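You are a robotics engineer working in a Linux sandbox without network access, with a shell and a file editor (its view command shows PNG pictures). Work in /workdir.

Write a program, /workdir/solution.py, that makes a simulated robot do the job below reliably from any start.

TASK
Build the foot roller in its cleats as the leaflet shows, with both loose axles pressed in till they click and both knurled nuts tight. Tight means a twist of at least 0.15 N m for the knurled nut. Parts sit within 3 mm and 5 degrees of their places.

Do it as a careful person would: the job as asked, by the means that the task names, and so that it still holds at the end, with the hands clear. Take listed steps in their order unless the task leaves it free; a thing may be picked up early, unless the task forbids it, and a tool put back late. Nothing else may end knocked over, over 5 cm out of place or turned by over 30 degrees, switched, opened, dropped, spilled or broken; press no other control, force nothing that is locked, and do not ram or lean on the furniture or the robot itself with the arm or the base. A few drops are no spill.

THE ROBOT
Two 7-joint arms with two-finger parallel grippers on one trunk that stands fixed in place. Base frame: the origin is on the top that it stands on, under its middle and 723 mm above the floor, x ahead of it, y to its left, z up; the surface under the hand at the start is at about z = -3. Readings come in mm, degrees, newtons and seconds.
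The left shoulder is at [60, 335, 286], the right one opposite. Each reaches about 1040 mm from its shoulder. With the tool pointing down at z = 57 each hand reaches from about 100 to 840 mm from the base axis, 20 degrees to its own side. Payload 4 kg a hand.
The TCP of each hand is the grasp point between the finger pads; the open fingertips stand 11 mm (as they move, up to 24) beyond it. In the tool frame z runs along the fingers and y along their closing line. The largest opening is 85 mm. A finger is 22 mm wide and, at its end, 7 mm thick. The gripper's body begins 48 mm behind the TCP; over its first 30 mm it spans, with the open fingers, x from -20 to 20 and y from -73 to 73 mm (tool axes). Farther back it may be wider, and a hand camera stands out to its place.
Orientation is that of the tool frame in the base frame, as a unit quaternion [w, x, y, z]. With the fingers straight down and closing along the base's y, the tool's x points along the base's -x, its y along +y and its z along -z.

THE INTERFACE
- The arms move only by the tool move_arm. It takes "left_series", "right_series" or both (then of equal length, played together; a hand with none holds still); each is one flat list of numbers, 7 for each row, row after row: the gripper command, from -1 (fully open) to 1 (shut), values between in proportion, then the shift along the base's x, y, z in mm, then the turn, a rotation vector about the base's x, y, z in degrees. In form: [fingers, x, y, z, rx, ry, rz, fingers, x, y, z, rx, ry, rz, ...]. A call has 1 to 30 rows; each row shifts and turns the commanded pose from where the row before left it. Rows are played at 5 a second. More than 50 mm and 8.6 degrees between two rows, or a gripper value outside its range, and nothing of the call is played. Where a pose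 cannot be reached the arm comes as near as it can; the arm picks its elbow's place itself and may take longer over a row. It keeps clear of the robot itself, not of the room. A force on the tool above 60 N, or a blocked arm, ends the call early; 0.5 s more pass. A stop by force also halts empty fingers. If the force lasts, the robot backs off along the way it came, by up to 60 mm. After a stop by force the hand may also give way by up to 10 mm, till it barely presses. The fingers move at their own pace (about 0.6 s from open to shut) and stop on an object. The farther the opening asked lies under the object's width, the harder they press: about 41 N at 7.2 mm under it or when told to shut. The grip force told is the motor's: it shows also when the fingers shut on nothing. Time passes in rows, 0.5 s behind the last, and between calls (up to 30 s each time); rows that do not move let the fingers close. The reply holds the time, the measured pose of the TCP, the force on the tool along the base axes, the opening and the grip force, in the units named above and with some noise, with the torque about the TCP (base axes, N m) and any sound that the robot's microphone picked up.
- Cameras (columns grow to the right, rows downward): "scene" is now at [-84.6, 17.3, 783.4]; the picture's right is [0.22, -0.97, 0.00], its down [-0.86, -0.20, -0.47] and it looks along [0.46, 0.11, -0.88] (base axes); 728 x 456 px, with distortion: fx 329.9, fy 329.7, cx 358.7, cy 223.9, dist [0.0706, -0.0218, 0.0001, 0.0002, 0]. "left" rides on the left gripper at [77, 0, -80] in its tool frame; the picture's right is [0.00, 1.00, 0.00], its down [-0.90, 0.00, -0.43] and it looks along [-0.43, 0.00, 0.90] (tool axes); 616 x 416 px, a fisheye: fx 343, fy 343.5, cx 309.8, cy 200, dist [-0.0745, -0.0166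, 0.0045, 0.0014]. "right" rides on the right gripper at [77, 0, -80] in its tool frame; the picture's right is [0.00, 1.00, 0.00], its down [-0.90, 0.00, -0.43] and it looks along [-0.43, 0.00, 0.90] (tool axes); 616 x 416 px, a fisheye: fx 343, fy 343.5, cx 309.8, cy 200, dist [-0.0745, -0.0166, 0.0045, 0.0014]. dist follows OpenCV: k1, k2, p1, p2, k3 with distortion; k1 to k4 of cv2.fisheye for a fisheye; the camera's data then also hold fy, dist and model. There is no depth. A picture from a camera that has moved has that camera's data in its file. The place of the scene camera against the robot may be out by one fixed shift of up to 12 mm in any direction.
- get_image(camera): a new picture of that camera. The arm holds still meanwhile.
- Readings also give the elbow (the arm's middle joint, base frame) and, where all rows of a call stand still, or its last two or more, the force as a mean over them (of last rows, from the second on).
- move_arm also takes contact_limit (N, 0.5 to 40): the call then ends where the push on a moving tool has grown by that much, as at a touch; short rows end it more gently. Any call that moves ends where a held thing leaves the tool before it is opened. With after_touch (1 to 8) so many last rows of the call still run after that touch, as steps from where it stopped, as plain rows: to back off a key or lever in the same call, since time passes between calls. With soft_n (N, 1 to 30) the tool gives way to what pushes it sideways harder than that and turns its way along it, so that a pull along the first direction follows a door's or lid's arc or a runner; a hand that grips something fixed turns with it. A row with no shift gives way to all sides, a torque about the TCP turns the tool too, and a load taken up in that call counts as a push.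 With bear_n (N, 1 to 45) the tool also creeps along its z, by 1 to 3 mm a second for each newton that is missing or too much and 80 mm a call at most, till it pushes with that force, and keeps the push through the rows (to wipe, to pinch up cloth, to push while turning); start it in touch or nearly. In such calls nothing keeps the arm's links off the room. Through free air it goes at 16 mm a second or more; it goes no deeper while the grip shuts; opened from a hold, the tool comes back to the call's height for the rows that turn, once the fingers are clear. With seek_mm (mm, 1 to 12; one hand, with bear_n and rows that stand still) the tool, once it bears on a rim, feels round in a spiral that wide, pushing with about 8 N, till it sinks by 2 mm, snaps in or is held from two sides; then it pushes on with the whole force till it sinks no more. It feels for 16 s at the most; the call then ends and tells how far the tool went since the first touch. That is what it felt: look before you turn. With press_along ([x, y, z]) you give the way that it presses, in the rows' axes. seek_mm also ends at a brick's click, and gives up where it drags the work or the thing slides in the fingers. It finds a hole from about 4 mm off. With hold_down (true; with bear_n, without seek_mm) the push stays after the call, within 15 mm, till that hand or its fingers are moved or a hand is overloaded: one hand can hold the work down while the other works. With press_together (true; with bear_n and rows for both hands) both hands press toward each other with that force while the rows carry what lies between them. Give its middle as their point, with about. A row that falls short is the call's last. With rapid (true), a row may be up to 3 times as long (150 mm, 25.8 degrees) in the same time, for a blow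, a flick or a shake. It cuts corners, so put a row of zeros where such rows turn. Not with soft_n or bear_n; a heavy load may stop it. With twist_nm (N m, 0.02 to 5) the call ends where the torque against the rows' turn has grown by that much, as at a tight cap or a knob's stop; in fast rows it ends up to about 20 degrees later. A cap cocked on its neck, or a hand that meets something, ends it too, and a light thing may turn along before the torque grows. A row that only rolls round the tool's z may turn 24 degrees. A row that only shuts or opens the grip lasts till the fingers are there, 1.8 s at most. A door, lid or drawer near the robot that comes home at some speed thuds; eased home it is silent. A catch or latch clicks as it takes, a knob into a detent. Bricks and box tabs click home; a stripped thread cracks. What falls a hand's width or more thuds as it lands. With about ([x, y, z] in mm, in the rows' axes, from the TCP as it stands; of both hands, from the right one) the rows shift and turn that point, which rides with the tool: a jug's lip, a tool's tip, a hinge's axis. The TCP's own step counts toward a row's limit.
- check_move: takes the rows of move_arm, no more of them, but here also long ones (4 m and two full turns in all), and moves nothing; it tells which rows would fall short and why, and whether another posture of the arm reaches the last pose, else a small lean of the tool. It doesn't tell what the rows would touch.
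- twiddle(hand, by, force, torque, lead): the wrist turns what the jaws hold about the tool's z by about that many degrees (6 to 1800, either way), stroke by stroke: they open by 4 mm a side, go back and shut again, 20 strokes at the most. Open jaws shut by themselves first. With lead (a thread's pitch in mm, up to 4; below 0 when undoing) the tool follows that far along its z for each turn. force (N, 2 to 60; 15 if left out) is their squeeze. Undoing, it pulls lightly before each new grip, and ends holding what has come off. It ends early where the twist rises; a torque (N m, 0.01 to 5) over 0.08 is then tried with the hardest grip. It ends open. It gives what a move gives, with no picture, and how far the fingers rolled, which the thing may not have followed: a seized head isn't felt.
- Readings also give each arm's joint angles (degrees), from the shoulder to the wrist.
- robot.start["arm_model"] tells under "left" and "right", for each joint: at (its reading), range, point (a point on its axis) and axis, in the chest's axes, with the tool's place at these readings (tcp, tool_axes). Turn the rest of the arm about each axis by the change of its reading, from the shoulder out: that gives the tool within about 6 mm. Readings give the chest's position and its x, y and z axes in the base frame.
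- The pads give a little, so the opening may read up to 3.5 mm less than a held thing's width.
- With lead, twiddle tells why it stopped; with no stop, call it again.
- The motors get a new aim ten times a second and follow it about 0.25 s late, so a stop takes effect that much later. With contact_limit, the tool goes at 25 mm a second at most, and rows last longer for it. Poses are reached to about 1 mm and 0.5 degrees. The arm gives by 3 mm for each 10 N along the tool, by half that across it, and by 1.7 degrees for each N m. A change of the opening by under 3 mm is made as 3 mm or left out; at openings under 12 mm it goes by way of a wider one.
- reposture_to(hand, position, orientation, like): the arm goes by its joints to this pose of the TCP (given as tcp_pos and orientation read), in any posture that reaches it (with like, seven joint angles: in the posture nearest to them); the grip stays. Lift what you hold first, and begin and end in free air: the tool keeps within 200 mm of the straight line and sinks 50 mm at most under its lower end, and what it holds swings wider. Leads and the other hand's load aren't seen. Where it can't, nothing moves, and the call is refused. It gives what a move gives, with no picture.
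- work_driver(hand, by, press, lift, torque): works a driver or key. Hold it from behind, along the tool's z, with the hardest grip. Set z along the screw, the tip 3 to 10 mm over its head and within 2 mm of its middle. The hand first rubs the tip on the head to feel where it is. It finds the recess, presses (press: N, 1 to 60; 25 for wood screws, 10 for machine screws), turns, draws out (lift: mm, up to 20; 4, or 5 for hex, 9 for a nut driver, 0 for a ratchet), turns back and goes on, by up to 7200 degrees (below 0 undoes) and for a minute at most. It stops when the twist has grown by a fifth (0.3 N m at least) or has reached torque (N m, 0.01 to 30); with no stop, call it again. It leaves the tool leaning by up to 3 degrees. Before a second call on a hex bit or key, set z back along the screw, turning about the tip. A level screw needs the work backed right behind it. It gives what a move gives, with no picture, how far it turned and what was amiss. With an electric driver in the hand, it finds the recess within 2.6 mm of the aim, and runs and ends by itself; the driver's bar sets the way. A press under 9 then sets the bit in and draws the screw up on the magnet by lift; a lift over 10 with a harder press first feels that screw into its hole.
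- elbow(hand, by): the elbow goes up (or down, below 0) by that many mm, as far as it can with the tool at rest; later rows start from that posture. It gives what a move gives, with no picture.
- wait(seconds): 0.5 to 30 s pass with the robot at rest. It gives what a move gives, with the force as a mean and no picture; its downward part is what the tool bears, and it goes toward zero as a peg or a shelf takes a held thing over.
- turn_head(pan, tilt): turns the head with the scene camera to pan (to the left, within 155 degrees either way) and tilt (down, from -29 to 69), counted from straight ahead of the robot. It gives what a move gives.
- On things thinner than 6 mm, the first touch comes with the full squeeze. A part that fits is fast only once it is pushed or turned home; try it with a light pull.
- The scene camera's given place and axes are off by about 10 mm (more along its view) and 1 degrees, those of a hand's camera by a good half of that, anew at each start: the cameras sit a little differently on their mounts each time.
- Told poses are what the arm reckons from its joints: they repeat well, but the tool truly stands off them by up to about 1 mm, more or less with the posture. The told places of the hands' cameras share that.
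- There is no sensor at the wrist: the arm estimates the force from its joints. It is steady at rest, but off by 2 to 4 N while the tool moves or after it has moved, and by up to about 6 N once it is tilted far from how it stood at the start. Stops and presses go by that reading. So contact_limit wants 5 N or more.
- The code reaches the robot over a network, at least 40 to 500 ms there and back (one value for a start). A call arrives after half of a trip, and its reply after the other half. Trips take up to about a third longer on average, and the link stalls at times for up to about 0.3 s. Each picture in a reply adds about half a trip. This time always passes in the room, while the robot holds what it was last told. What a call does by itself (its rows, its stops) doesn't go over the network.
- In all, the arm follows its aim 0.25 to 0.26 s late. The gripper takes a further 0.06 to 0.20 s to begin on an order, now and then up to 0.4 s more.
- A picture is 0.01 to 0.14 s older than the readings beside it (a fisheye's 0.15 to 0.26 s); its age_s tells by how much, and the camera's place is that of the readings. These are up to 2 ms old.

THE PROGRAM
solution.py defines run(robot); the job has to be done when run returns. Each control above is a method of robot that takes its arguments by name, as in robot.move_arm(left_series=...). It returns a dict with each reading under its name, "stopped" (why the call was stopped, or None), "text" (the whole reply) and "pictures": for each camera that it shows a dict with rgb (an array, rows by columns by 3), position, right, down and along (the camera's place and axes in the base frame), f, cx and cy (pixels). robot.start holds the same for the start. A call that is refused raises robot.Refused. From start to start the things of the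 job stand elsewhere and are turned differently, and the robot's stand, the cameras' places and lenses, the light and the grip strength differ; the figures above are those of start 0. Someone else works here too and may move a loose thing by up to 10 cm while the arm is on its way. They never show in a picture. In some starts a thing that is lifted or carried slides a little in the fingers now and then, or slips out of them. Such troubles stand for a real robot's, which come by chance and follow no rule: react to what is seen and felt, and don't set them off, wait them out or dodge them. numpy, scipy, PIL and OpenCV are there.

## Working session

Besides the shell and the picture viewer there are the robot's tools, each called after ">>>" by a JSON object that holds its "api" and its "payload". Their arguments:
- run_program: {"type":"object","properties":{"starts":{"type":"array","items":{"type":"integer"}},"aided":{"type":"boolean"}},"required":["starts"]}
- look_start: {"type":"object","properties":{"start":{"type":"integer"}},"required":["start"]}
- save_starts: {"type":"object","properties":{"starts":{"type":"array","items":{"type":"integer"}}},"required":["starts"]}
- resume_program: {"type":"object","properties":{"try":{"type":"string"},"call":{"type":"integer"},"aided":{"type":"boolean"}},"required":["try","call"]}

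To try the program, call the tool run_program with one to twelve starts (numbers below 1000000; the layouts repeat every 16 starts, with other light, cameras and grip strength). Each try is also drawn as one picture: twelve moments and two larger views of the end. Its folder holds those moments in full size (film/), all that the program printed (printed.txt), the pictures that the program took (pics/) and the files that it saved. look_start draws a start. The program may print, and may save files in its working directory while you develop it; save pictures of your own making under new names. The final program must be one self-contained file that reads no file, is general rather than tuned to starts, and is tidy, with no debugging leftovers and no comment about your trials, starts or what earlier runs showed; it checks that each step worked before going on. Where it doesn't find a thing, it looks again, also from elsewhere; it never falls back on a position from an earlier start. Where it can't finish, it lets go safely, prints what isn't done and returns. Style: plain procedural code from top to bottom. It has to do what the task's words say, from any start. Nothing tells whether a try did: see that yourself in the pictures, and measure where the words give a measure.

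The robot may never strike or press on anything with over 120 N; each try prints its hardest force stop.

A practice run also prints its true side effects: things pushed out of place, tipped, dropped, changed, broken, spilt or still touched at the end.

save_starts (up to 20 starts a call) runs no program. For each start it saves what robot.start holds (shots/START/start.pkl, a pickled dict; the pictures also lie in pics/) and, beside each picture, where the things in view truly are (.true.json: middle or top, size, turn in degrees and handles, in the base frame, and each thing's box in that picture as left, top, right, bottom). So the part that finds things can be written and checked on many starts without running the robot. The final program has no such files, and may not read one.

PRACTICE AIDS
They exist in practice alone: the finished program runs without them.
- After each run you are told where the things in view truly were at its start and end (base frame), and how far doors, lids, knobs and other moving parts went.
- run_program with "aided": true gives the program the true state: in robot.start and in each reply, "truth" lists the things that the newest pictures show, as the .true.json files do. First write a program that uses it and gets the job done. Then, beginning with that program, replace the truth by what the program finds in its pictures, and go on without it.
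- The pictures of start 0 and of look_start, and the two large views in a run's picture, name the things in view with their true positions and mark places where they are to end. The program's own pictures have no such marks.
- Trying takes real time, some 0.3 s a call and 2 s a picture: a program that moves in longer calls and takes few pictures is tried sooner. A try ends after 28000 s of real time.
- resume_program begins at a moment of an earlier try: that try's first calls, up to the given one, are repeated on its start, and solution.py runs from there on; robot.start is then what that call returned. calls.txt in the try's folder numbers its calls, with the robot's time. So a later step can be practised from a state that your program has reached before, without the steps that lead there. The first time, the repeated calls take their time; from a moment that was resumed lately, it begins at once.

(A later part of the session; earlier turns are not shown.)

```bash
cd /workdir && cat src/10_head* src/20_* src/30_*
```

```text
"""Builds the foot roller in its cleats, in the order of the leaflet.

Lengths are in mm and angles in degrees, in the base frame unless told otherwise.
"""
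from itertools import chain, islice
from types import SimpleNamespace as Record

import cv2
import numpy as np
from scipy import ndimage
from scipy.optimize import least_squares
from scipy.spatial.transform import Rotation

UP = np.array([0.0, 0.0, 1.0])

# The robot.
SIDE = {"left": 1, "right": -1}
OTHER = {"left": "right", "right": "left"}
UPPER_ARM, FOREARM, HAND = 420.8, 314.3, 309.5
FULL_OPENING = 85.2
PALM = 47.0  # how far the gripper's body begins behind the TCP
GIVE = 0.5  # how far the arm's aim lies beyond the tool for each newton that it presses with
CAMERA_PLACE = np.array([77.0, 0.0, -80.0])  # in the tool frame

# The kit's proportions. The real sizes are these times job.scale, which is measured.
SIZES = {"fluted": (34, 27), "grooved": (35.4, 36), "nut": (26.7, 20), "axle": (12, 137),
         "cheek": (216, 48, 16)}
BORES = {"fluted": 14.5, "grooved": 14, "cheek": 13}
# By how much the ends of the round parts narrow, and over what length.
TAPERS = {"fluted": (1.5, 3), "grooved": (1, 1.5), "nut": (1, 1), "axle": (1.7, 5)}
ROW = np.array([-1.5, -0.5, 0.5, 1.5]) * 52  # the axles' places along a cheek
CLEATS = np.array([(152, 68, 20), (238, 40, 20)])  # boxes round the two pairs, half sunk in the mat
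SOCKET = np.array([15.6, 26])  # radius and height of the blocks that the loose axles stand in
MAT_SIZE = np.array([319, 858])
MAT_MIDDLE = np.array([30, -50, -8])  # from the middle of the base cheek, whose cleats are fixed to the mat
MAT_THICKNESS, HOLE_DEPTH = 14, 12
AXLE_HEIGHT, STUD_HEIGHT = 125, 134  # the ends of the loose and of the fixed axles, over the base cheek
THREAD_PITCH = 1.25
STROKE = 288.0  # how far the wrist turns a nut in one grip, where it has room
TIGHT = 0.25  # N m; well over what is asked for, since the arm only estimates the twist
ONE_WAY_UP = ("axle", "nut")
GRIP_DEPTH = {"axle": 65, "fluted": 17, "grooved": 19, "cheek": 12, "nut": 12}
OFF_MIDDLE = {"axle": (0, 40, -40), "cheek": (0, 45, -45, 70, -70, 92, -92)}  # where else to hold them
ATTEMPTS = 8  # at each step
CELL = 2.0  # the mesh of the maps that parts are sought in

# What the program has found out so far; run() fills it.
job = Record()


class Trouble(Exception):
    """A step did not work."""


# ------------------------------------------------------------------ geometry

def unit(v):
    v = np.asarray(v, float)
    return v / np.maximum(np.linalg.norm(v, axis=-1, keepdims=True), 1e-12)


def length(v):
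    return np.linalg.norm(v, axis=-1)


def wrap(angle, period=360.0):
    return (angle + period / 2) % period - period / 2


def heading(v):
    return np.degrees(np.arctan2(v[1], v[0]))


def angle_between(a, b):
    return np.degrees(np.arccos(np.clip(unit(a) @ unit(b), -1, 1)))


def about_z(angle):
    c, s = np.cos(np.radians(angle)), np.sin(np.radians(angle))
    return np.array([[c, -s, 0], [s, c, 0], [0, 0, 1]])


def about_y(angle):
    c, s = np.cos(np.radians(angle)), np.sin(np.radians(angle))
    return np.array([[c, 0, s], [0, 1, 0], [-s, 0, c]])


def turn_matrix(vector):
    return Rotation.from_rotvec(vector, degrees=True).as_matrix()


def turn_vector(matrix):
    return Rotation.from_matrix(matrix).as_rotvec(degrees=True)


def tool_axes(yaw, pitch=0.0):
    """Fingers down, then pitched about the closing line; pitch above 0 lowers the camera."""
    return about_z(yaw) @ about_y(180 - pitch)


def across(axis):
    """Two unit vectors square to the axis and to each other."""
    first = unit(np.cross(axis, np.eye(3)[np.argmin(np.abs(axis))]))
    return first, np.cross(axis, first)


def ring(axis, count):
    """Unit vectors spread evenly round the axis."""
    first, second = across(axis)
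    angles = np.arange(count) * 2 * np.pi / count
    return np.outer(np.cos(angles), first) + np.outer(np.sin(angles), second)


def grid(xs, ys, z=0.0):
    x, y = np.meshgrid(xs, ys, indexing="ij")
    return np.stack([x, y, np.full(x.shape, float(z))], axis=-1)


def from_frame(frame, points):
    return frame.centre + np.asarray(points, float) @ frame.axes.T


def to_frame(frame, points):
    return (np.asarray(points, float) - frame.centre) @ frame.axes


# ------------------------------------------------------------------ pictures

def lens_radius(lens, angle):
    """How far from the picture's middle, in focal lengths, a ray at this angle lands."""
    k = lens["dist"]
    if lens["model"] == "fisheye":
        t = np.minimum(angle, 1.5)
        return t * (1 + k[0] * t**2 + k[1] * t**4 + k[2] * t**6 + k[3] * t**8)
    t = np.tan(np.minimum(angle, 1.05))
    return t * (1 + k[0] * t**2 + k[1] * t**4 + k[4] * t**6)


def project(view, points):
    c = to_frame(view, points)
    off = np.hypot(c[..., 0], c[..., 1]) + 1e-9
    lens = view.lens
    gain = lens_radius(lens, np.arctan2(off, c[..., 2])) / off
    return np.stack([lens["cx"] + lens["f"] * gain * c[..., 0],
                     lens["cy"] + lens["fy"] * gain * c[..., 1]], axis=-1)


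def rays(view, pixels):
    lens = view.lens
    flat = (np.asarray(pixels, float) - [lens["cx"], lens["cy"]]) / [lens["f"], lens["fy"]]
    table = np.linspace(0, 1.5, 1000)
    angle = np.interp(length(flat), lens_radius(lens, table), table)[..., None]
    return np.concatenate([unit(flat) * np.sin(angle), np.cos(angle)], axis=-1) @ view.axes.T


def on_level(view, pixels, z):
    """Where the rays of these pixels meet the level z."""
    ray = rays(view, pixels)
    return view.centre + ray * ((z - view.centre[2]) / ray[..., 2])[..., None]


def sample(image, pixels):
    """The image's values between its pixels; 0 outside it."""
    return ndimage.map_coordinates(image, [pixels[..., 1], pixels[..., 0]], order=1)


def in_sight(view, pixels):
    """Which pixels of a hand camera's picture show the room, not the fingers or the lens's rim."""
    column, row = pixels[..., 0] - view.lens["cx"], pixels[..., 1] - view.lens["cy"]
    column, row = np.abs(column) / view.lens["f"], row / view.lens["fy"]
    rows, columns = view.red.shape
    inside = (pixels > 3).all(axis=-1) & (pixels < [columns - 4, rows - 12]).all(axis=-1)
    return inside & (np.hypot(column, row) < 0.93) & ((row < 0.11) | (column < view.opening / 300))


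def make_view(picture):
    """A picture with its camera's pose and the measures of colour that the rest works on.

    Mat and table have about the same ratio of red to blue, in light and in shade; wood and
    brass have a far higher one. "warmth" is the logarithm of that ratio against the ground's,
    "tint" the red in excess of it, which blends evenly across a blurred edge.
    """
    rgb = cv2.GaussianBlur(picture["rgb"].astype(np.float32), (0, 0), 0.7) + 8
    red, green, blue = cv2.split(rgb)
    ratio = np.log(red / blue)
    counts, edges = np.histogram(ratio[green > 0.6 * np.median(green)], 100, (-1, 1))
    ground = edges[np.argmax(ndimage.gaussian_filter1d(counts.astype(float), 3))] + 0.01
    axes = np.array([picture["right"], picture["down"], picture["along"]], float).T
    return Record(centre=np.array(picture["position"], float),
                  axes=Rotation.from_matrix(axes).as_matrix(),
                  lens={k: picture[k] for k in ("f", "fy", "cx", "cy", "dist", "model")},
                  red=red, green=green, warmth=ratio - np.float32(ground),
                  tint=red - blue * np.float32(np.exp(ground)),
                  greenness=np.log(green) - np.log(red * blue) / 2)


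def largest_patch(mask):
    labels, count = ndimage.label(mask)
    if count == 0:
        return mask
    return labels == 1 + np.argmax(np.bincount(labels.ravel())[1:])


# ------------------------------------------------------------------ room to move

def box(centre, axes, half):
    return Record(centre=np.asarray(centre, float), axes=axes, half=np.asarray(half, float), kind=None)


def cylinder(centre, axis, radius, height):
    """Like a box, but half holds two numbers: the radius and half the height."""
    return box(centre, np.column_stack([*across(axis), axis]), [radius, height / 2])


def post(foot, radius, height):
    return cylinder(np.asarray(foot) + UP * height / 2, UP, radius, height)


def distance(solid, points):
    """How far the points lie outside a box or cylinder; below 0 inside it."""
    local = np.abs(to_frame(solid, points))
    if len(solid.half) == 2:
        local = np.stack([length(local[..., :2]), local[..., 2]], axis=-1)
    beyond = local - solid.half
    return length(np.maximum(beyond, 0)) + np.minimum(beyond.max(axis=-1), 0)


def gap(balls, solids):
    """The least room between balls (rows of x, y, z, radius) and solids."""
    return min((np.min(distance(s, balls[:, :3]) - balls[:, 3]) for s in solids), default=1e3)


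def fingertips(opening):
    """How far the fingertips stand beyond the TCP; they swing on links of 57 mm."""
    return np.sqrt(57**2 - (opening / 2 - 5.5) ** 2) - 32.7


def finger_balls(pose, opening):
    """Balls that fill out the fingers as they go from this opening to 14 mm less."""
    inner, tip = opening / 2, fingertips(max(opening - 14, 0))
    outline = [(inner + 3.5, tip - 3, 3.5, 8), (inner + 6.5, tip - 11, 6.5, 6),
               (inner + 6.5, tip - 20, 6.5, 6), (inner + 6.5, tip - 30, 6.5, 6),
               (inner + 8, tip - 46, 8, 8), (inner + 22, tip - 49, 9, 8),
               (inner / 2 + 46, -48, 10, 8), (64, -72, 10, 9), (25, -60, 14, 8)]
    balls = np.array([(x * wide, side * y, z, radius) for y, z, radius, wide in outline
                      for x in (-1, 0, 1) for side in (-1, 1)])
    return np.column_stack([from_frame(pose, balls[:, :3]), balls[:, 3]])


def body_balls(pose):
    """Balls that fill out the gripper's body, its camera and the wrist behind them."""
    balls = np.array([(0, 0, -72, 25), (0, 0, -105, 40), (0, 0, -140, 40), (-42, 0, -95, 21),
                      (-42, 0, -118, 21), (84, 0, -100, 23), (55, 0, -112, 12),
                      (60, 25, -155, 32), (60, -25, -155, 32), (0, 0, -185, 44),
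                      (0, 0, -230, 44), (0, 0, -270, 48)], float)
    return np.column_stack([from_frame(pose, balls[:, :3]), balls[:, 3]])


def part_balls(part):
    """Balls that fill out a part."""
    if part.kind == "cheek":
        radius = part.half[2]
        local = grid(np.linspace(-1, 1, 16), [-1, 0, 1]).reshape(-1, 3) * (part.half - radius)
    else:
        radius = 5.0
        local = np.vstack([(part.half[0] - radius) * ring(UP, 8) + level * (part.half[1] - radius) * UP
                           for level in np.linspace(-1, 1, 2 + int(part.half[1] / 7))])
    return np.column_stack([from_frame(part, local), np.full(len(local), radius)])


def carried(pose, held):
    """The part that is held so in the tool frame, in the base frame."""
    return Record(**{**vars(held), "centre": from_frame(pose, held.centre), "axes": pose.axes @ held.axes})


def in_hand(pose, part):
    """The part in the tool frame."""
    return Record(**{**vars(part), "centre": to_frame(pose, part.centre), "axes": pose.axes.T @ part.axes})


def shoulder(hand):
    return np.array([60.0, 330.0 * SIDE[hand], 285.8])


def arm_pose(hand, joints):
    """The tool's pose at these joint angles, with balls that fill out upper arm and forearm."""
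    side = SIDE[hand]
    axes = about_z(-side * joints[0]) @ about_y(joints[1])
    elbow = shoulder(hand) + UPPER_ARM * axes[:, 2]
    axes = axes @ about_z(side * joints[2]) @ about_y(joints[3])
    wrist = elbow + FOREARM * axes[:, 2]
    axes = axes @ about_z(side * joints[4]) @ about_y(joints[5]) @ about_z(side * joints[6] + 180)
    line = np.vstack([np.linspace(shoulder(hand), elbow, 8)[2:], np.linspace(elbow, wrist, 6)])
    return Record(centre=wrist + HAND * axes[:, 2], axes=axes,
                  balls=np.column_stack([line, np.full(len(line), 56.0)]))


def posture(hand, pose):
    """Joint angles that reach the pose with the elbow on top, clear of their limits, or None."""
    reach = pose.centre - HAND * pose.axes[:, 2] - shoulder(hand)
    cosine = (reach @ reach - UPPER_ARM**2 - FOREARM**2) / (2 * UPPER_ARM * FOREARM)
    bend = np.degrees(np.arccos(np.clip(cosine, -1, 1)))
    if not 18 < bend < 141 or length(reach[:2]) < 110 or abs(heading(reach)) > 110:
        return None
    lean = angle_between(reach, UP) - heading([UPPER_ARM + FOREARM * cosine,
                                               FOREARM * np.sqrt(1 - cosine**2)])
    rest = (about_z(heading(reach)) @ about_y(lean + bend)).T @ pose.axes @ about_z(180)
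    swivel = wrap(heading(rest[:, 2]), 180)
    rest = about_z(-swivel) @ rest
    nod = heading([rest[2, 2], rest[0, 2]])
    roll = heading((about_y(-nod) @ rest)[:, 0])
    if abs(nod) > 112 or abs(roll) > 165 or (abs(nod) < 14 and abs(swivel) > 12):
        return None
    side = SIDE[hand]
    return np.array([-side * heading(reach), lean, 0, bend, side * swivel, nod, side * roll])


def fixtures(hand):
    """The walls round the table, the leaflet, and the stands of the head and of the other arm."""
    mat = job.mat
    deep, wide = mat.half
    walls = [box(from_frame(mat, [0, side * (wide + 305), 0]), mat.axes, [2000, 100, 2000]) for side in (-1, 1)]
    walls.append(box(from_frame(mat, [deep + 310, 0, 0]), mat.axes, [100, 2000, 2000]))
    return walls + [job.leaflet, post([15, 0, 0], 70, 300), post([-110, 0, 0], 110, 850),
                    post(shoulder(OTHER[hand]) * [1, 1, 0], 52, 400)]


def surroundings(hand):
    """The fixtures and the other arm."""
    other = arm_pose(OTHER[hand], joints_of(OTHER[hand]))
    line = [*other.balls[[0, 5, 11], :3], other.centre + 25 * other.axes[:, 2]]
    return fixtures(hand) + [cylinder((start + end) / 2, unit(end - start), radius, length(end - start) + 50)
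                             for start, end, radius in zip(line, line[1:], (56, 56, 90))]


def arm_room(hand, joints, around):
    """The least room that arm and gripper's body have to the surroundings."""
    pose = arm_pose(hand, joints)
    body = body_balls(pose)
    return min(gap(np.vstack([pose.balls, body]), around),
               gap(body, [post(shoulder(hand) * [1, 1, 0], 52, 340)]))


def hand_room(hand, pose, solids):
    """The least room that the gripper, and what it carries, has to the solids."""
    balls = [finger_balls(pose, width(hand)), body_balls(pose)]
    if job.held[hand] is not None:
        balls.append(part_balls(carried(pose, job.held[hand])))
    return gap(np.vstack(balls), solids)


def mat_solid():
    return box(job.mat.centre - 50 * UP, job.mat.axes, [*job.mat.half, 50])


def others_than(part):
    return [other for other in job.parts if other.identity is not part.identity]


def obstacles(but=None):
    """The table, the mat and all that stands on them."""
    solids = [box([400, 0, job.table - 100], np.eye(3), [3000, 3000, 100]), mat_solid(), job.leaflet]
    solids += [post(shoulder(hand) * [1, 1, 0], 50, 340) for hand in SIDE]
    return solids + job.fixed + job.sockets + (job.parts if but is None else others_than(but))


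# ------------------------------------------------------------------ moving

def tool(hand):
    w, x, y, z = job.now[hand + "_orientation"]
    return Record(centre=np.array(job.now[hand + "_tcp_pos"], float),
                  axes=Rotation.from_quat([x, y, z, w]).as_matrix())


def joints_of(hand):
    return np.array(job.now[hand + "_joint angles"], float)


def width(hand):
    return job.now[hand + "_grip_width"]


def shifted(pose, by):
    return Record(centre=pose.centre + by, axes=pose.axes)


def turned(pose, angle):
    return Record(centre=pose.centre, axes=about_z(angle) @ pose.axes)


def at_height(pose, z):
    return shifted(pose, UP * (z - pose.centre[2]))


def note(reply):
    job.now = reply
    job.heard += str(reply.get("heard") or "")
    if "left the tool" in (reply["stopped"] or ""):
        job.held = dict.fromkeys(SIDE)
    log(reply)  # DEV
    return reply


def play(hand, rows, **options):
    """Plays rows of shift and turn with the present grip. Returns why it stopped early, or None."""
    grip = 1 - 2 * job.opening[hand] / FULL_OPENING
    for first in range(0, len(rows), 30):
        series = [float(number) for row in rows[first:first + 30] for number in (grip, *row)]
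        stopped = note(job.robot.move_arm(**{hand + "_series": series}, **options))["stopped"]
        if stopped:
            return stopped
    return None


def move(hand, goal, step=45.0, rest=0, **options):
    """Goes straight to the goal, easing in and out. Returns why it stopped early, or None."""
    start = job.aim[hand]
    way = np.concatenate([goal.centre - start.centre, turn_vector(goal.axes @ start.axes.T)])
    need = max(length(way[:3]) / step, length(way[3:]) / 8.0)
    shares = np.ones(max(int(np.ceil(need)), 1))
    if need > 0.4 and step > 10:
        shares = np.array([0.4, *np.ones(max(int(np.ceil(need - 1.2)), 0)), 0.6, 0.2])
    stopped = play(hand, np.outer([*shares / shares.sum(), *[0] * rest], way), **options)
    if stopped and "contact_limit" in options:
        job.aim[hand] = shifted(goal, unit(way[:3]) * (unit(way[:3]) @ (tool(hand).centre - goal.centre)))
    else:
        job.aim[hand] = tool(hand) if stopped else goal
    return stopped


def press(hand, force, rows, **options):
    """Presses straight down with this force for so many rows, and eases off again."""
    stopped = move(hand, job.aim[hand], rest=rows, bear_n=force, **options)
    if not stopped:
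        job.aim[hand] = shifted(tool(hand), -GIVE * job.now[hand + "_wrist_force"][2] * UP)
        move(hand, tool(hand), 8)


def go(hand, goal):
    """A straight move through free air, made good once if it ends off the mark."""
    for tolerance in (1.6, 6):
        stopped = move(hand, goal)
        if stopped:
            raise Trouble(f"the {hand} hand was stopped ({stopped})")
        here = tool(hand)
        if max(length(here.centre - goal.centre), 2 * length(turn_vector(here.axes.T @ goal.axes))) < tolerance:
            return
        say("   off the mark", here.centre - goal.centre, turn_vector(here.axes.T @ goal.axes))  # DEV
        job.aim[hand] = here
    raise Trouble(f"the {hand} hand does not get where it was sent")


def set_fingers(hand, opening):
    job.opening[hand] = min(opening, FULL_OPENING)
    move(hand, job.aim[hand], rest=1)
    return width(hand)


def reposture(hand, pose, joints):
    """Goes by the joints to the pose, in the given posture. False if the robot refuses."""
    x, y, z, w = Rotation.from_matrix(pose.axes).as_quat().tolist()
    try:
        stopped = note(job.robot.reposture_to(hand=hand, position=pose.centre.tolist(),
                                              orientation=[w, x, y, z], like=joints.tolist()))["stopped"]
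    except job.robot.Refused:
        say("   refused", hand, joints_of(hand), joints)  # DEV
        return False
    job.aim[hand] = tool(hand) if stopped else pose
    if stopped:
        raise Trouble(f"the {hand} arm was stopped ({stopped})")
    return True


def swing(hand, goal, joints):
    """Goes by the joints to the goal. False if the robot refuses even a short stage of the way.

    The robot keeps to short ways and tilts a load only so far at a time, so it goes in stages.
    """
    way = np.linspace(joints_of(hand), joints, 25)
    poses = [arm_pose(hand, between) for between in way[:-1]] + [goal]
    tilt, done = 180 if job.held[hand] is None else 42, 0
    while done < 24:
        stage = next((i for i in range(done, 23) if length(poses[i].centre - poses[done].centre) > 400
                      or angle_between(poses[i].axes[2], poses[done].axes[2]) > tilt), 24)
        while not reposture(hand, poses[stage], way[stage]):
            stage = (done + stage) // 2
            if stage == done:
                return False
        done = stage
    return True


def is_singular(joints):
    """Whether two pairs of joints are nearly in line, so that the arm cannot tell the force on its tool."""
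    return np.hypot(joints[5], min(abs(joints[1]), abs(abs(joints[4]) - 90))) < 14


def swing_is_clear(hand, start, end):
    """Whether arm, hand and load keep their distance between two postures, or gain it from the start."""
    around, first = surroundings(hand), arm_pose(hand, start)
    solids = obstacles() + around
    least = min(5, arm_room(hand, start, around) - 1)
    cramped = min(8, hand_room(hand, first, solids) - 1)
    lowest = min(first.centre[2], arm_pose(hand, end).centre[2]) - 40
    count = int(np.abs(end - start) @ [1, 1, 1, 1, 0.5, 0.5, 0.3] / 3) + 4
    for share in np.sin(np.linspace(0, np.pi / 2, count)[1:]) ** 2:
        joints = start + share * (end - start)
        pose, margin = arm_pose(hand, joints), min(8 + 15 * np.sin(np.pi * share), cramped + 60 * share)
        if is_singular(joints) and not (is_singular(start) or is_singular(end)):
            return False
        if (pose.centre[2] < lowest or arm_room(hand, joints, around) < least
                or hand_room(hand, pose, solids) < margin):
            return False
    return True


def line_is_clear(hand, start, end, margin, elbow_room=5):
    """Whether the arm can follow a straight line, with this much room round hand and load."""
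    around, solids = surroundings(hand), obstacles()
    shift, turn = end.centre - start.centre, turn_vector(end.axes @ start.axes.T)
    before = None
    for share in np.linspace(0, 1, int(length(shift) / 18 + length(turn) / 8) + 2)[1:]:
        pose = Record(centre=start.centre + share * shift, axes=turn_matrix(share * turn) @ start.axes)
        joints = posture(hand, pose)
        if (joints is None or (before is not None and np.abs(joints - before).max() > 45)
                or arm_room(hand, joints, around) < elbow_room
                or hand_room(hand, pose, solids + around) < margin):
            return False
        before = joints
    return True


def stations(hand):
    """Postures that an arm may pass through. In the last it is out of the other's way."""
    side = SIDE[hand]
    roll = np.clip(joints_of(hand)[6], -120, 120)
    return [np.array([inward - side * job.mat.yaw, lean, 0, bend, 0, nod, roll])
            for inward, lean, bend, nod in ((20, 0, 103, 77), (45, 8, 92, 80), (15, -2, 88, 94),
                                            (20, -20, 128, 0), (0, 20, 100, 0), (12, -3, 55, 70))]


def swing_to(hand, goal, joints):
    """Swings to the goal, if need be by way of stations and raised postures. False if no way is clear."""
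    start = joints_of(hand)
    spare = [np.array([*station[:6], roll]) for station in stations(hand)
             for roll in (start[6] / 2 + joints[6] / 2, start[6], joints[6])]
    spare += [end + [0, -lean, 0, bend, 0, 0, 0] for end in (start, joints)
              for lean, bend in ((25, 0), (50, -30), (12, 0), (12, 10), (8, -10))
              if 10 < end[3] + bend < 143 and end[1] - lean > -20]
    routes = [[start]]
    for route in routes:
        if swing_is_clear(hand, route[-1], joints):
            return all(swing(hand, arm_pose(hand, via), via) for via in route[1:]) and swing(hand, goal, joints)
        clear = [swing_is_clear(hand, route[-1], via) for via in spare]
        routes += [route + [via] for via, is_clear in zip(spare, clear) if is_clear]
        spare = [via for via, is_clear in zip(spare, clear) if not is_clear]
    return False


def rise(hand, z):
    """Lifts the hand straight up toward the height z, as far as it can go."""
    start = job.aim[hand]
    for height in np.arange(z, start.centre[2] + 10, -30):
        if line_is_clear(hand, start, at_height(start, height), -2):
            return go(hand, at_height(start, height))


def park(hand):
    """Puts the arm up out of the other's way."""
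    if job.parked[hand]:
        return
    joints = stations(hand)[-1]
    if not swing_to(hand, arm_pose(hand, joints), joints):
        rise(hand, 360)
        if not swing_to(hand, arm_pose(hand, joints), joints):
            raise Trouble(f"the {hand} arm has no clear way up")
    job.parked[hand] = True


def reaches(hand, pose):
    """Whether the arm can hold the tool at this pose, once the other arm is out of the way."""
    joints = posture(hand, pose)
    if joints is None:
        return False
    return arm_room(hand, joints, fixtures(hand) + [post(shoulder(OTHER[hand]), 60, 470)]) > 10


def travel(hand, goal):
    """Takes the hand through free air to the goal, over what is in the way.

    It goes straight only where the elbow, which then picks its own place, has room to spare.
    """
    park(OTHER[hand])
    job.parked[hand] = False
    joints = posture(hand, goal)
    if joints is None:
        raise Trouble(f"the {hand} hand cannot reach there")
    start, now = job.aim[hand], joints_of(hand)
    if (np.abs(joints - now)[[1, 3, 4, 5, 6]].max() < 35 and abs(now[2]) < 10
            and length(goal.centre - start.centre) < 220 and line_is_clear(hand, start, goal, 9, 50)):
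        return go(hand, goal)
    for height in (0, 280, 400):
        rise(hand, height)
        over = at_height(goal, max(height, goal.centre[2]))
        while over.centre[2] > goal.centre[2] and not (posture(hand, over) is not None
                                                       and line_is_clear(hand, over, goal, 4)):
            over = at_height(goal, max(over.centre[2] - 30, goal.centre[2]))
        if swing_to(hand, over, posture(hand, over)):
            return go(hand, goal) if over.centre[2] > goal.centre[2] else None
    raise Trouble(f"the {hand} hand has no clear way there")


def gets_to(hand, goal):
    """Travels to the goal if it can. Returns whether it got there."""
    try:
        travel(hand, goal)
    except Trouble:
        return False
    return True


def look(camera):
    """A new picture, with a hand camera's pose set right once its mount is known."""
    view = make_view(job.robot.get_image(camera=camera)["pictures"][camera])
    view.camera = camera
    if camera in SIDE:
        view.tool, view.joints, view.opening = tool(camera), joints_of(camera), width(camera)
    keep(view)  # DEV
    return remounted(view, job.mount[camera]) if camera in job.mount else view


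def drift(hand, joints, errors):
    """The tool's true shift and turn against its reading, if the five middle joints are out by so much."""
    told, true = arm_pose(hand, joints), arm_pose(hand, joints + [0, *errors, 0])
    return Record(shift=true.centre - told.centre, turn=true.axes @ told.axes.T)


def remounted(view, mount):
    """The view set right by the mount: the camera's shift and turn in its own axes, and the joints' errors."""
    turn = drift(view.camera, view.joints, mount[6:]).turn
    centre = view.tool.centre + turn @ (from_frame(view, mount[:3]) - view.tool.centre)
    return Record(**{**vars(view), "centre": centre, "axes": turn @ view.axes @ turn_matrix(mount[3:6])})


def camera_pose(place, yaw, pitch):
    """The tool's pose that has the hand camera at this place."""
    axes = tool_axes(yaw, pitch)
    return Record(centre=place - axes @ CAMERA_PLACE, axes=axes)


def look_from(hand, poses):
    """A picture from the first of the poses that the hand can get to, or None."""
    for pose in poses:
        if reaches(hand, pose) and hand_room(hand, pose, obstacles()) > 15 and gets_to(hand, pose):
            move(hand, pose)
            return look(hand)
    return None
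```

```bash
cd /workdir && cat src/40_* src/45_* src/50_*
```

```text
# ------------------------------------------------------------------ the mat and the cleats

def find_mat(view):
    """The green mat as a rectangle: x away from the robot, y along its length."""
    cells = grid(np.arange(90, 760, 3.0), np.arange(-750, 900, 3.0), 10)
    pixels = project(view, cells)
    bright = sample(view.green, pixels)
    lit = (bright > 0.4 * np.median(bright)) & (sample(view.warmth, pixels) < 0.25)
    green = ndimage.median_filter(sample(view.greenness, pixels), 5)
    low, high = np.percentile(green[lit], [45, 92])
    labels, _ = ndimage.label(ndimage.binary_opening(lit & (green > (low + high) / 2), None, 3))
    sizes = np.bincount(labels.ravel(), labels.ravel() > 0)
    mask = sizes[labels] > 0.1 * sizes.max()
    if high - low < 0.06 or mask.sum() < 1000:
        return None
    centre, (span, depth), angle = cv2.minAreaRect(cells[mask][:, :2].astype(np.float32))
    if span < depth:
        span, depth, angle = depth, span, angle + 90
    if not (620 < span < 930 and 260 < depth < 390):
        return None
    yaw = wrap(angle + 90, 180)
    return Record(centre=np.array([*centre, 10.0]), axes=about_z(yaw), yaw=yaw,
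                  half=np.array([depth, span]) / 2)


def find_cleats(view, mat):
    """The middle of the dark cheek that has a pale cleat along either side."""
    cells = from_frame(mat, grid(np.arange(-200, 200, 2.0), np.arange(-420, 420, 2.0), 14))
    pixels = project(view, cells)
    warm = np.clip(sample(view.warmth, pixels) / 0.3, 0, 1)
    green = sample(view.green, pixels)
    pale = np.clip(green / np.median(green), 0, 1.3)
    cheek = ndimage.uniform_filter(warm, (112, 15))
    middle = ndimage.uniform_filter(pale, (64, 15))
    strip = ndimage.maximum_filter(ndimage.uniform_filter(warm * pale, (64, 3)), (1, 4))
    score = cheek**4 * (np.minimum(np.roll(strip, 14, 1), np.roll(strip, -14, 1)) - middle)
    row, column = np.unravel_index(np.argmax(score), score.shape)
    if score[row, column] < 0.04:
        return None
    along = largest_patch(ndimage.uniform_filter(warm, (3, 19))[:, column] > 0.65)
    return cells[along, column].mean(axis=0)


# ------------------------------------------------------------------ how a hand's camera sits on its mount

def steepest(view, image, starts, ends):
    """On each line between two points, the pixel where the image rises fastest, and by how much."""
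    first, last = project(view, starts), project(view, ends)
    shares = np.linspace(0, 1, 41)
    pixels = first[:, None] + shares[None, :, None] * (last - first)[:, None]
    spacing = np.mean(length(last - first)) / 40
    rise_per_pixel = ndimage.gaussian_filter1d(sample(image, pixels), 0.6 / spacing, axis=1, order=1,
                                               mode="nearest") / spacing
    lines, best = np.arange(len(pixels)), np.argmax(rise_per_pixel, axis=1)
    return pixels[lines, best], rise_per_pixel[lines, best]


def hole_middle(view, centre, radius):
    """The pixel in the middle of a dark hole in a level face, or None if there is no round hole."""
    spokes = ring(UP, 28)
    for reach in (3.0, 2.0, 2.0):
        rim, rises = steepest(view, view.red, centre + (radius - reach) * spokes,
                              centre + (radius + reach) * spokes)
        points = on_level(view, rim, centre[2])
        centre = centre + 2 * (points - centre).mean(axis=0)
    radii = length(points - centre)
    is_round = np.std(radii) < 0.4 and abs(np.mean(radii) - radius) < 1.2
    if is_round and np.percentile(rises, 10) > 1.5 and in_sight(view, rim).all():
        return project(view, centre)
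    return None


def base_holes(view, middle):
    """The pixels of the near and the far hole of the cheek in the cleats, or None."""
    frame = Record(centre=middle, axes=job.mat.axes)
    cells = from_frame(frame, grid(np.arange(-95, 95.5), np.arange(-48, 48.5)))
    shade = np.log(sample(view.red, project(view, cells)) + 1)
    around = [ndimage.shift(shade, 9 * spoke[:2], order=0, mode="nearest") for spoke in ring(UP, 10)]
    score = np.min(around, axis=0) - ndimage.gaussian_filter(shade, 2.5)
    pair = ndimage.maximum_filter(score, 5)
    pair = np.minimum(pair[:-50], pair[50:])
    row, column = np.unravel_index(np.argmax(pair), pair.shape)
    pixels = []
    for first in (row, row + 50):
        window = np.s_[max(first - 4, 0):first + 5, max(column - 4, 0):column + 5]
        pixels.append(hole_middle(view, cells[window].reshape(-1, 3)[np.argmax(score[window])], 5.9))
    return None if any(pixel is None for pixel in pixels) else np.array(pixels)


def fit_mount(hand, sights, middle):
    """The camera's mount and the two holes that agree best with all sights (view, pixels).

    The holes are where the arm reckons them to be when it works on them.
    """
    working = posture(hand, Record(centre=middle + 90 * UP, axes=tool_axes(job.mat.yaw + 180)))
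    working = sights[0][0].joints if working is None else working

    def misses(p):
        mount, errors = p[:11], p[6:11]
        holes = p[[[11, 12, 15], [13, 14, 15]]] + drift(hand, working, errors).shift
        rows = [project(remounted(view, mount), holes - drift(hand, view.joints, errors).shift) - pixels
                for view, pixels in sights]
        return np.concatenate([p[:3] / 6, p[3:6] / 0.6, errors / 0.08, np.ravel(rows) / 0.3])

    fit = least_squares(misses, [0] * 11 + [*middle[:2], *middle], x_scale="jac")
    fit = least_squares(misses, fit.x, x_scale="jac", loss="cauchy", f_scale=2)
    p = fit.x
    say("mount", p[:11], "holes", p[11:], "worst", 0.3 * np.abs(fit.fun[11:]).reshape(-1, 4).max(axis=1), "pitch", length(p[13:15] - p[11:13]), "yaw", heading(p[13:15] - p[11:13]))  # DEV
    return Record(mount=p[:11], near=p[[11, 12, 15]], far=p[[13, 14, 15]],
                  misses=0.3 * np.abs(fit.fun[11:]).reshape(-1, 4).max(axis=1),
                  doubt=np.sqrt(np.diag(np.linalg.inv(fit.jac.T @ fit.jac)))[:3].max())


def leaflet_space(mat, margin):
    """The room that the leaflet takes, leaning back behind the middle of the mat."""
    return box(from_frame(mat, [mat.half[0] + 205, 0, 62]), mat.axes @ about_y(30),
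               np.array([110, 215, 160]) + margin)


# ------------------------------------------------------------------ finding the parts

def make_part(kind, centre, axis=UP):
    """A part of this job's size. The axis points to its top; for a cheek it runs along its length."""
    size = np.array(SIZES[kind]) * job.scale
    part = (box(centre, about_z(heading(axis)), size / 2) if kind == "cheek"
            else cylinder(centre, unit(axis), size[0] / 2, size[1]))
    part.kind, part.identity, part.doubtful = kind, object(), False
    return part


def count_of(kind, things):
    return sum(thing.kind == kind for thing in things)


def tilt_of(part):
    """How far the part's bore is from upright."""
    return np.degrees(np.arccos(min(abs(part.axes[2, 2]), 1)))


def outline(view, solid):
    """Points round the solid's outline as the view has it, and the way out from each."""
    if len(solid.half) == 2:
        narrower, shorter = TAPERS.get(solid.kind, (0, 0))
        local = np.vstack([radius * ring(UP, 30) + end * half * UP for end in (-1, 1)
                           for radius, half in (solid.half - [narrower, 0], solid.half - [0, shorter])])
    else:
        local = solid.half * [(x, y, z) for x in (-1, 1) for y in (-1, 1) for z in (-1, 1)]
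    corners = from_frame(solid, local)
    sight, toward = unit(solid.centre - view.centre), corners - view.centre
    flat = toward @ np.column_stack(across(sight)) / (toward @ sight)[:, None]
    loop = corners[cv2.convexHull(flat.astype(np.float32), returnPoints=False).ravel()]
    sides = np.roll(loop, -1, axis=0) - loop
    ends = np.cumsum(length(sides))
    at = np.arange(0.5, ends[-1], np.sqrt(ends[-1]) / 4.5)
    side = np.searchsorted(ends, at)
    points = loop[side] + sides[side] - unit(sides[side]) * (ends[side] - at)[:, None]
    out = unit(np.cross(sides[side], points - view.centre))
    return points, out * np.sign(np.sum(out * (points - solid.centre), axis=1))[:, None]


def bore_rims(view, part):
    """Points round the mouths of the part's bores that face the view, and the way in from each."""
    normal = part.axes[:, 2] * np.sign(part.axes[:, 2] @ (view.centre - part.centre))
    places = ROW * job.scale if part.kind == "cheek" else [0.0]
    spokes = np.tile(ring(normal, 20), (len(places), 1))
    mouths = part.centre + part.half[-1] * normal + np.outer(np.repeat(places, 20), part.axes[:, 0])
    points = mouths + BORES[part.kind] / 2 * job.scale * spokes
    inward = unit(np.cross(np.cross(normal, spokes), points - view.centre))
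    facing = unit(view.centre - mouths) @ normal > 0.5
    return points[facing], (inward * -np.sign(np.sum(inward * spokes, axis=1))[:, None])[facing]


def mark_work(view):
    """Marks where the view shows the work in its cleats: no outline can be told against that."""
    view.work = np.zeros(view.red.shape, np.float32)
    for solid in job.fixed:
        points, out = outline(view, solid)
        cv2.fillPoly(view.work, [project(view, points + 2 * out).round().astype(np.int32)], 1)
    return view


def in_the_open(view, points):
    """Which points are in sight, neither in line with the work nor down behind the mat's edge."""
    pixels, level = project(view, points), job.mat.centre[2]
    behind = (points[..., 2] < level - 4) & (ground_level(on_level(view, pixels, level)) > job.table)
    return in_sight(view, pixels) & (sample(view.work, pixels) < 0.5) & ~behind


def edges(view, points, ways, reach, onto_ground):
    """How far along each way the wood or brass ends; NaN where no such edge is seen."""
    steps = np.arange(-reach - 3, reach + 3, 0.25)
    pixels = project(view, points[:, None] + steps[:, None] * ways[:, None])
    per_pixel = 1 / np.mean(length(pixels[:, 1] - pixels[:, 0]))
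    fall = -ndimage.gaussian_filter1d(sample(view.tint, pixels), 0.7 * per_pixel, axis=1, order=1)
    fall *= per_pixel * (np.abs(steps) <= reach) * in_sight(view, pixels)
    if onto_ground:
        warmth = sample(view.warmth, pixels)
        inner, outer = (np.roll(warmth, int(round(by * per_pixel)), axis=1) for by in (2, -2.5))
        fall *= (inner > outer + 0.12) & (outer < 0.1 + 0.12 * inner)
    return np.where(fall.max(axis=1) > 1.5, steps[np.argmax(fall, axis=1)], np.nan)


def fit_part(part, views, reaches, play=(20, 20, 0.15, 0.01, 0.01, 20)):
    """The part moved onto its edges in the views, by about play (shift, turn) at the most.

    The result's "match" is the share of its edges in sight that the pictures bear out.
    """
    fitted = Record(**vars(part))
    give = np.array([*play[:3], *np.radians(play[3:]), 0.5])
    total = np.zeros(7)
    fitted.match = 0.0
    for reach in reaches:
        rows, offsets = [], []
        for view in views:
            traces = [(*outline(view, fitted), True)]
            if part.kind in BORES and reach <= 3:
                traces.append((*bore_rims(view, fitted), False))
            for points, ways, onto_ground in traces:
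                if len(points):
                    seen = in_the_open(view, points)
                    offsets.append(edges(view, points, ways, reach, onto_ground)[seen])
                    rows.append(np.column_stack([ways, np.cross(points - fitted.centre, ways),
                                                 np.ones(len(ways))])[seen])
        rows, offsets = np.vstack(rows), np.concatenate(offsets)
        expected, found = len(offsets), ~np.isnan(offsets)
        if found.sum() < 12:
            fitted.match = 0.0
            break
        rows, offsets, step = rows[found], offsets[found], np.zeros(7)
        for tolerance in reach * np.array([1, 0.5, 0.3]):
            weighted = rows.T / (1 + ((offsets - rows @ step) / tolerance) ** 2)
            step = np.linalg.solve(weighted @ rows + np.diag(give**-2), weighted @ offsets - total / give**2)
        total[:6] += step[:6]
        fitted.centre = fitted.centre + step[:3]
        fitted.axes = turn_matrix(np.degrees(step[3:6])) @ fitted.axes
        fitted.match = np.sum(np.abs(offsets - rows @ step) < 0.7) / expected * (abs(step[6]) < 1.2)
        fitted.grow = step[6]  # DEV
    return fitted


def ground_level(points):
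    """The height of the mat, or else the table, under the points."""
    on_mat = (np.abs(to_frame(job.mat, points)[..., :2]) < job.mat.half).all(axis=-1)
    return np.where(on_mat, job.mat.centre[2], job.table)


def occupied(views, cells, heights):
    """Which cells look like wood or brass, at these heights, in nearly all views that show them."""
    seen, warm = np.zeros((2, *cells.shape[:-1]))
    for height in heights:
        points = cells + height * UP
        for view in views:
            pixels = project(view, points)
            shown = in_sight(view, pixels) & (unit(view.centre - points)[..., 2] > 0.6)
            seen += shown
            warm[shown] += sample(view.warmth, pixels[shown]) > 0.16
    return (warm >= 2 * len(heights)) & (warm > 0.79 * seen) & (distance(job.leaflet, cells) > 0)


def views_of(views, point, count=5):
    """The nearest views that show the point with some room round it."""
    near = point + 22 * ring(UP, 6)
    showing = [view for view in views if in_sight(view, project(view, near)).all()]
    return sorted(showing, key=lambda view: length(view.centre - point))[:count]


def hue(views, point):
    """How yellow (above 0) or red the thing at the point is, against the bare table."""
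    hues = []
    for view in views:
        spokes = ring(unit(point - view.centre), 12)
        own = project(view, point + np.vstack([5 * spokes, 9 * spokes]))
        near = point + np.vstack([radius * ring(UP, 16) for radius in (35, 50)])
        bare = sample(view.warmth, project(view, near)) < 0.15
        if bare.any():
            ground = sample(view.greenness, project(view, near)) - 0.12 * (ground_level(near) > job.table)
            hues.append(np.median((sample(view.greenness, own) - np.median(ground[bare]))
                                  / np.maximum(sample(view.warmth, own), 0.2)))
    return np.median(hues) if hues else 0.0


def resting(kind, point, axis=UP, level=None):
    """A round part that rests with its axis so on this level, or else on the ground at the point."""
    part = make_part(kind, point, axis)
    slant = np.radians(tilt_of(part))
    height = part.half @ [np.sin(slant), np.cos(slant)]
    part.centre = np.array([*point[:2], height + (ground_level(point) if level is None else level)])
    return part


def settled(part):
    """The part set squarely on the ground, if it seems to stand or lie nearly so."""
    if part.kind != "cheek":
        square = part.axes[:, 2] * (UP if tilt_of(part) < 45 else 1 - UP)
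        return part if 8 < tilt_of(part) < 82 else resting(part.kind, part.centre, square)
    flat = make_part("cheek", [*part.centre[:2], ground_level(part.centre) + part.half[2]], part.axes[:, 0])
    ends = part.centre[2] + np.array([-1, 1]) * part.half[0] * part.axes[2, 0]
    return flat if tilt_of(part) < 10 and np.abs(ends - flat.centre[2]).max() < 5 else part


def ways_to_rest(kind, point):
    """A part at this point standing on end, lying on its side, and tipped off any step beside it."""
    spokes = ring(UP, 12) @ job.mat.axes.T
    ways = []
    for level in set(ground_level(point + 10 * spokes)):
        axes = [UP, *spokes[:6]]
        raised = ~clear_of([mat_solid()] + job.fixed, [*point[:2], level + 5] + 30 * spokes, 0)
        if raised.any():
            off = -unit(spokes[raised].sum(axis=0))
            axes += [UP + np.tan(np.radians(tilt)) * off for tilt in (26, 36, 46, -56)]
        ways += [resting(kind, point, axis, level) for axis in axes]
    return ways


def red_limit(hues):
    """The hue that parts the red, fluted rollers from the pale parts: each are about half of all."""
    middle = np.sort(hues)[len(hues) // 4:len(hues) - len(hues) // 4]
    widest = np.argmax(np.diff(middle))
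    return middle[widest:widest + 2].mean()


def likelihood(part):
    """A fitted part's match; a little more if it stands upright, and less if it reaches into the mat."""
    sunk = max(-2 - gap(part_balls(part), [mat_solid()]), 0)
    return part.match + 0.04 * (tilt_of(part) < 8) - 0.04 * sunk


def round_part_at(views, point):
    """The roller or nut that best explains the views at this place, however it lies; or None.

    It is "doubtful" unless it clearly stands upright.
    """
    views = views_of(views, point)
    kinds = {"fluted"} if hue(views, point) < job.red_limit else {"grooved", "nut"}
    kinds &= {step.kind for step in job.steps}
    if len(views) < 2 or not kinds:
        return None
    tried = [fit_part(part, views, (8, 5, 3, 2)) for kind in kinds for part in ways_to_rest(kind, point)]
    best = max(tried, key=likelihood)
    best.doubtful = any(tilt_of(part) > 8 and likelihood(part) > likelihood(best) - 0.16 for part in tried)
    return best


def flip(part):
    part.axes = part.axes @ about_y(180)


def hole_at_top(views, nut):
    """Whether the end that is taken for the nut's top is the one that is dark in the middle."""
    votes = []
    for view in views_of(views, nut.centre, 8):
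        facing = unit(view.centre - nut.centre) @ nut.axes[:, 2]
        normal = nut.axes[:, 2] * np.sign(facing)
        face = nut.centre + nut.half[1] * normal
        if unit(view.centre - face) @ normal > 0.4:
            middle, rim = (sample(view.green, project(view, face + radius * ring(normal, 12)))
                           for radius in (2.2, 8))
            shade = np.percentile(middle, 25) / np.median(rim)
            votes.append(facing * np.clip((0.8 - shade) / 0.15, -1, 2))
    nut.votes = np.array(votes)  # DEV
    return sum(votes) > 0.4


def width_at(view, axle, along):
    """How wide the axle looks at this distance from its middle; NaN where it is out of sight."""
    aside = unit(np.cross(axle.axes[:, 2], view.centre - axle.centre))
    frame = Record(centre=axle.centre, axes=np.column_stack([axle.axes[:, 2], aside, UP]))
    pixels = project(view, from_frame(frame, grid(along + np.arange(-1.5, 2), np.arange(-10, 10.1, 0.25))))
    profile = sample(view.tint, pixels).mean(axis=0)
    wood = profile > (profile.max() + min(profile[[0, -1]])) / 2
    return 0.25 * wood.sum() if in_sight(view, pixels).all() else np.nan


def blunt_at_top(views, axle):
    """Whether the end that is taken for the axle's top is the blunt one, not the tapered one."""
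    end = axle.half[1] - 3
    votes = [width_at(view, axle, end) - width_at(view, axle, -end) for view in views_of(views, axle.centre)]
    axle.votes = np.array(votes)  # DEV
    return np.nansum(np.clip(votes, -1, 1)) > 0


def long_part_in(views, cells, mask, kind):
    """The cheek, or an axle, that lies flat within the mask; or None."""
    span, breadth = np.sort(SIZES[kind])[::-1][:2] * job.scale
    offsets = grid(np.arange(-120, 121, CELL), np.arange(-120, 121, CELL))
    best = (0.6, None, None)
    for yaw in range(0, 180, 3):
        along, aside = np.abs(offsets @ about_z(yaw)).transpose(2, 0, 1)[:2]
        inside = (along < span / 2) & (aside < breadth / 2 - 1)
        beside = (along < span / 2 + 14) & (aside < breadth / 2 + 14) & ~inside
        shape = (inside / inside.sum() - 0.4 * beside / beside.sum()).astype(np.float32)
        score = cv2.filter2D(mask.astype(np.float32), -1, shape, borderType=cv2.BORDER_CONSTANT)
        if score.max() > best[0]:
            best = (score.max(), cells[score > score.max() - 1e-4][0], yaw + job.mat.yaw)
    _, centre, yaw = best
    if centre is None or len(views_of(views, centre)) < 2:
        return None
    part = fit_part(make_part(kind, centre, about_z(yaw)[:, 0]), views_of(views, centre), (8, 6, 4, 3, 2),
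                    (20, 20, 20, 30, 30, 30))
    if part.match < 0.35:
        return None
    say("   long", kind, part.centre, part.axes[2], part.match)  # DEV
    return settled(part) if kind == "cheek" else part


def peaks(cells, mask, least):
    """The middles of the mask's round patches that are at least so far from its border."""
    depth = ndimage.gaussian_filter(ndimage.distance_transform_edt(mask), 1) * CELL
    found = []
    while depth.max() > least and len(found) < 40:
        found.append(cells.reshape(-1, 3)[np.argmax(depth)])
        depth[length(cells[..., :2] - found[-1][:2]) < depth.max() + 11] = 0
    return found


def clear_of(solids, cells, margin):
    mask = np.ones(cells.shape[:-1], bool)
    for solid in solids:
        mask &= distance(solid, cells) > margin
    return mask


def standing_axles(views, cells):
    """The axles that stand upright. A socket round one's foot tells its place best, and is noted."""
    axles = []
    mask = occupied(views, cells, (40, 65, 90, 115)) & (distance(job.base, cells) > 15)
    for point in peaks(cells, mask, 2.2):
        near = views_of(views, point + 70 * UP, 6)
        from_aside = [view for view in near if angle_between(view.centre - point, UP) > 12]
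        if len(from_aside) < 2:
            continue
        socket = fit_part(post(point, *SOCKET * job.scale), near, (8, 5, 3, 2))
        in_socket = socket.match > 0.33
        axle = fit_part(resting("axle", socket.centre if in_socket else point), from_aside, (4, 3, 2))
        say("   socket", socket.match, "axle", axle.match, len(from_aside))  # DEV
        if axle.match > (0.18 if in_socket else 0.3) and clear_of(axles, axle.centre, 15):
            axles.append(resting("axle", socket.centre) if in_socket else axle)
            if in_socket and clear_of(job.sockets, socket.centre, 3):
                job.sockets.append(socket)
    return axles


def find_parts(views, middle, half):
    """All loose parts within a rectangle that is set square to the mat."""
    cells = from_frame(Record(centre=middle, axes=job.mat.axes),
                       grid(np.arange(-half[0], half[0], CELL), np.arange(-half[1], half[1], CELL)))
    cells[..., 2] = ground_level(cells)
    views = [mark_work(view) for view in views]
    parts = standing_axles(views, cells)
    mask = ndimage.binary_closing(occupied(views, cells, [7]), iterations=4)
    cells += 7 * UP
    free = clear_of(job.fixed + job.sockets, cells, 4)
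    jutting = occupied(views, cells, [MAT_THICKNESS]) & (ground_level(cells) == job.table)
    for kind in ("cheek", "axle"):
        part = long_part_in(views, cells, (mask | jutting) & free, kind)
        if part is not None:
            parts.append(part)
            free &= distance(part, cells * [1, 1, 0] + part.centre * UP) > 4
    points = peaks(cells, mask & free, 6.5)
    if len(points) > 11 and len(job.steps) == len(leaflet_steps()):
        job.red_limit = red_limit([hue(views_of(views, point), point) for point in points])
        say("   hues", np.sort([hue(views_of(views, point), point) for point in points]), job.red_limit)  # DEV
    found = filter(None, (round_part_at(views, point) for point in points))
    for part in sorted(found, key=lambda part: -part.match):
        spare = count_of(part.kind, parts) >= count_of(part.kind, job.steps)
        if part.match > (0.45 if spare else 0.25) and clear_of(parts + job.fixed, part.centre, 6):
            part.hue = hue(views_of(views, part.centre), part.centre)  # DEV
            parts.append(part)
        else: say("   poor", part.kind, part.centre, "match", part.match, "grow", getattr(part, "grow", 0), "tilt", tilt_of(part))  # DEV
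    for part in parts:
        if ((part.kind == "nut" and hole_at_top(views, part))
                or (part.kind == "axle" and tilt_of(part) > 8 and blunt_at_top(views, part))):
            flip(part)
    for part in parts: say("   seen", part.kind, part.centre, "match", getattr(part, "match", ""), "grow", getattr(part, "grow", ""), "hue", getattr(part, "hue", ""), "tilt", tilt_of(part), part.axes[:, 2] if part.kind in ONE_WAY_UP else "", getattr(part, "votes", ""))  # DEV
    return parts
```

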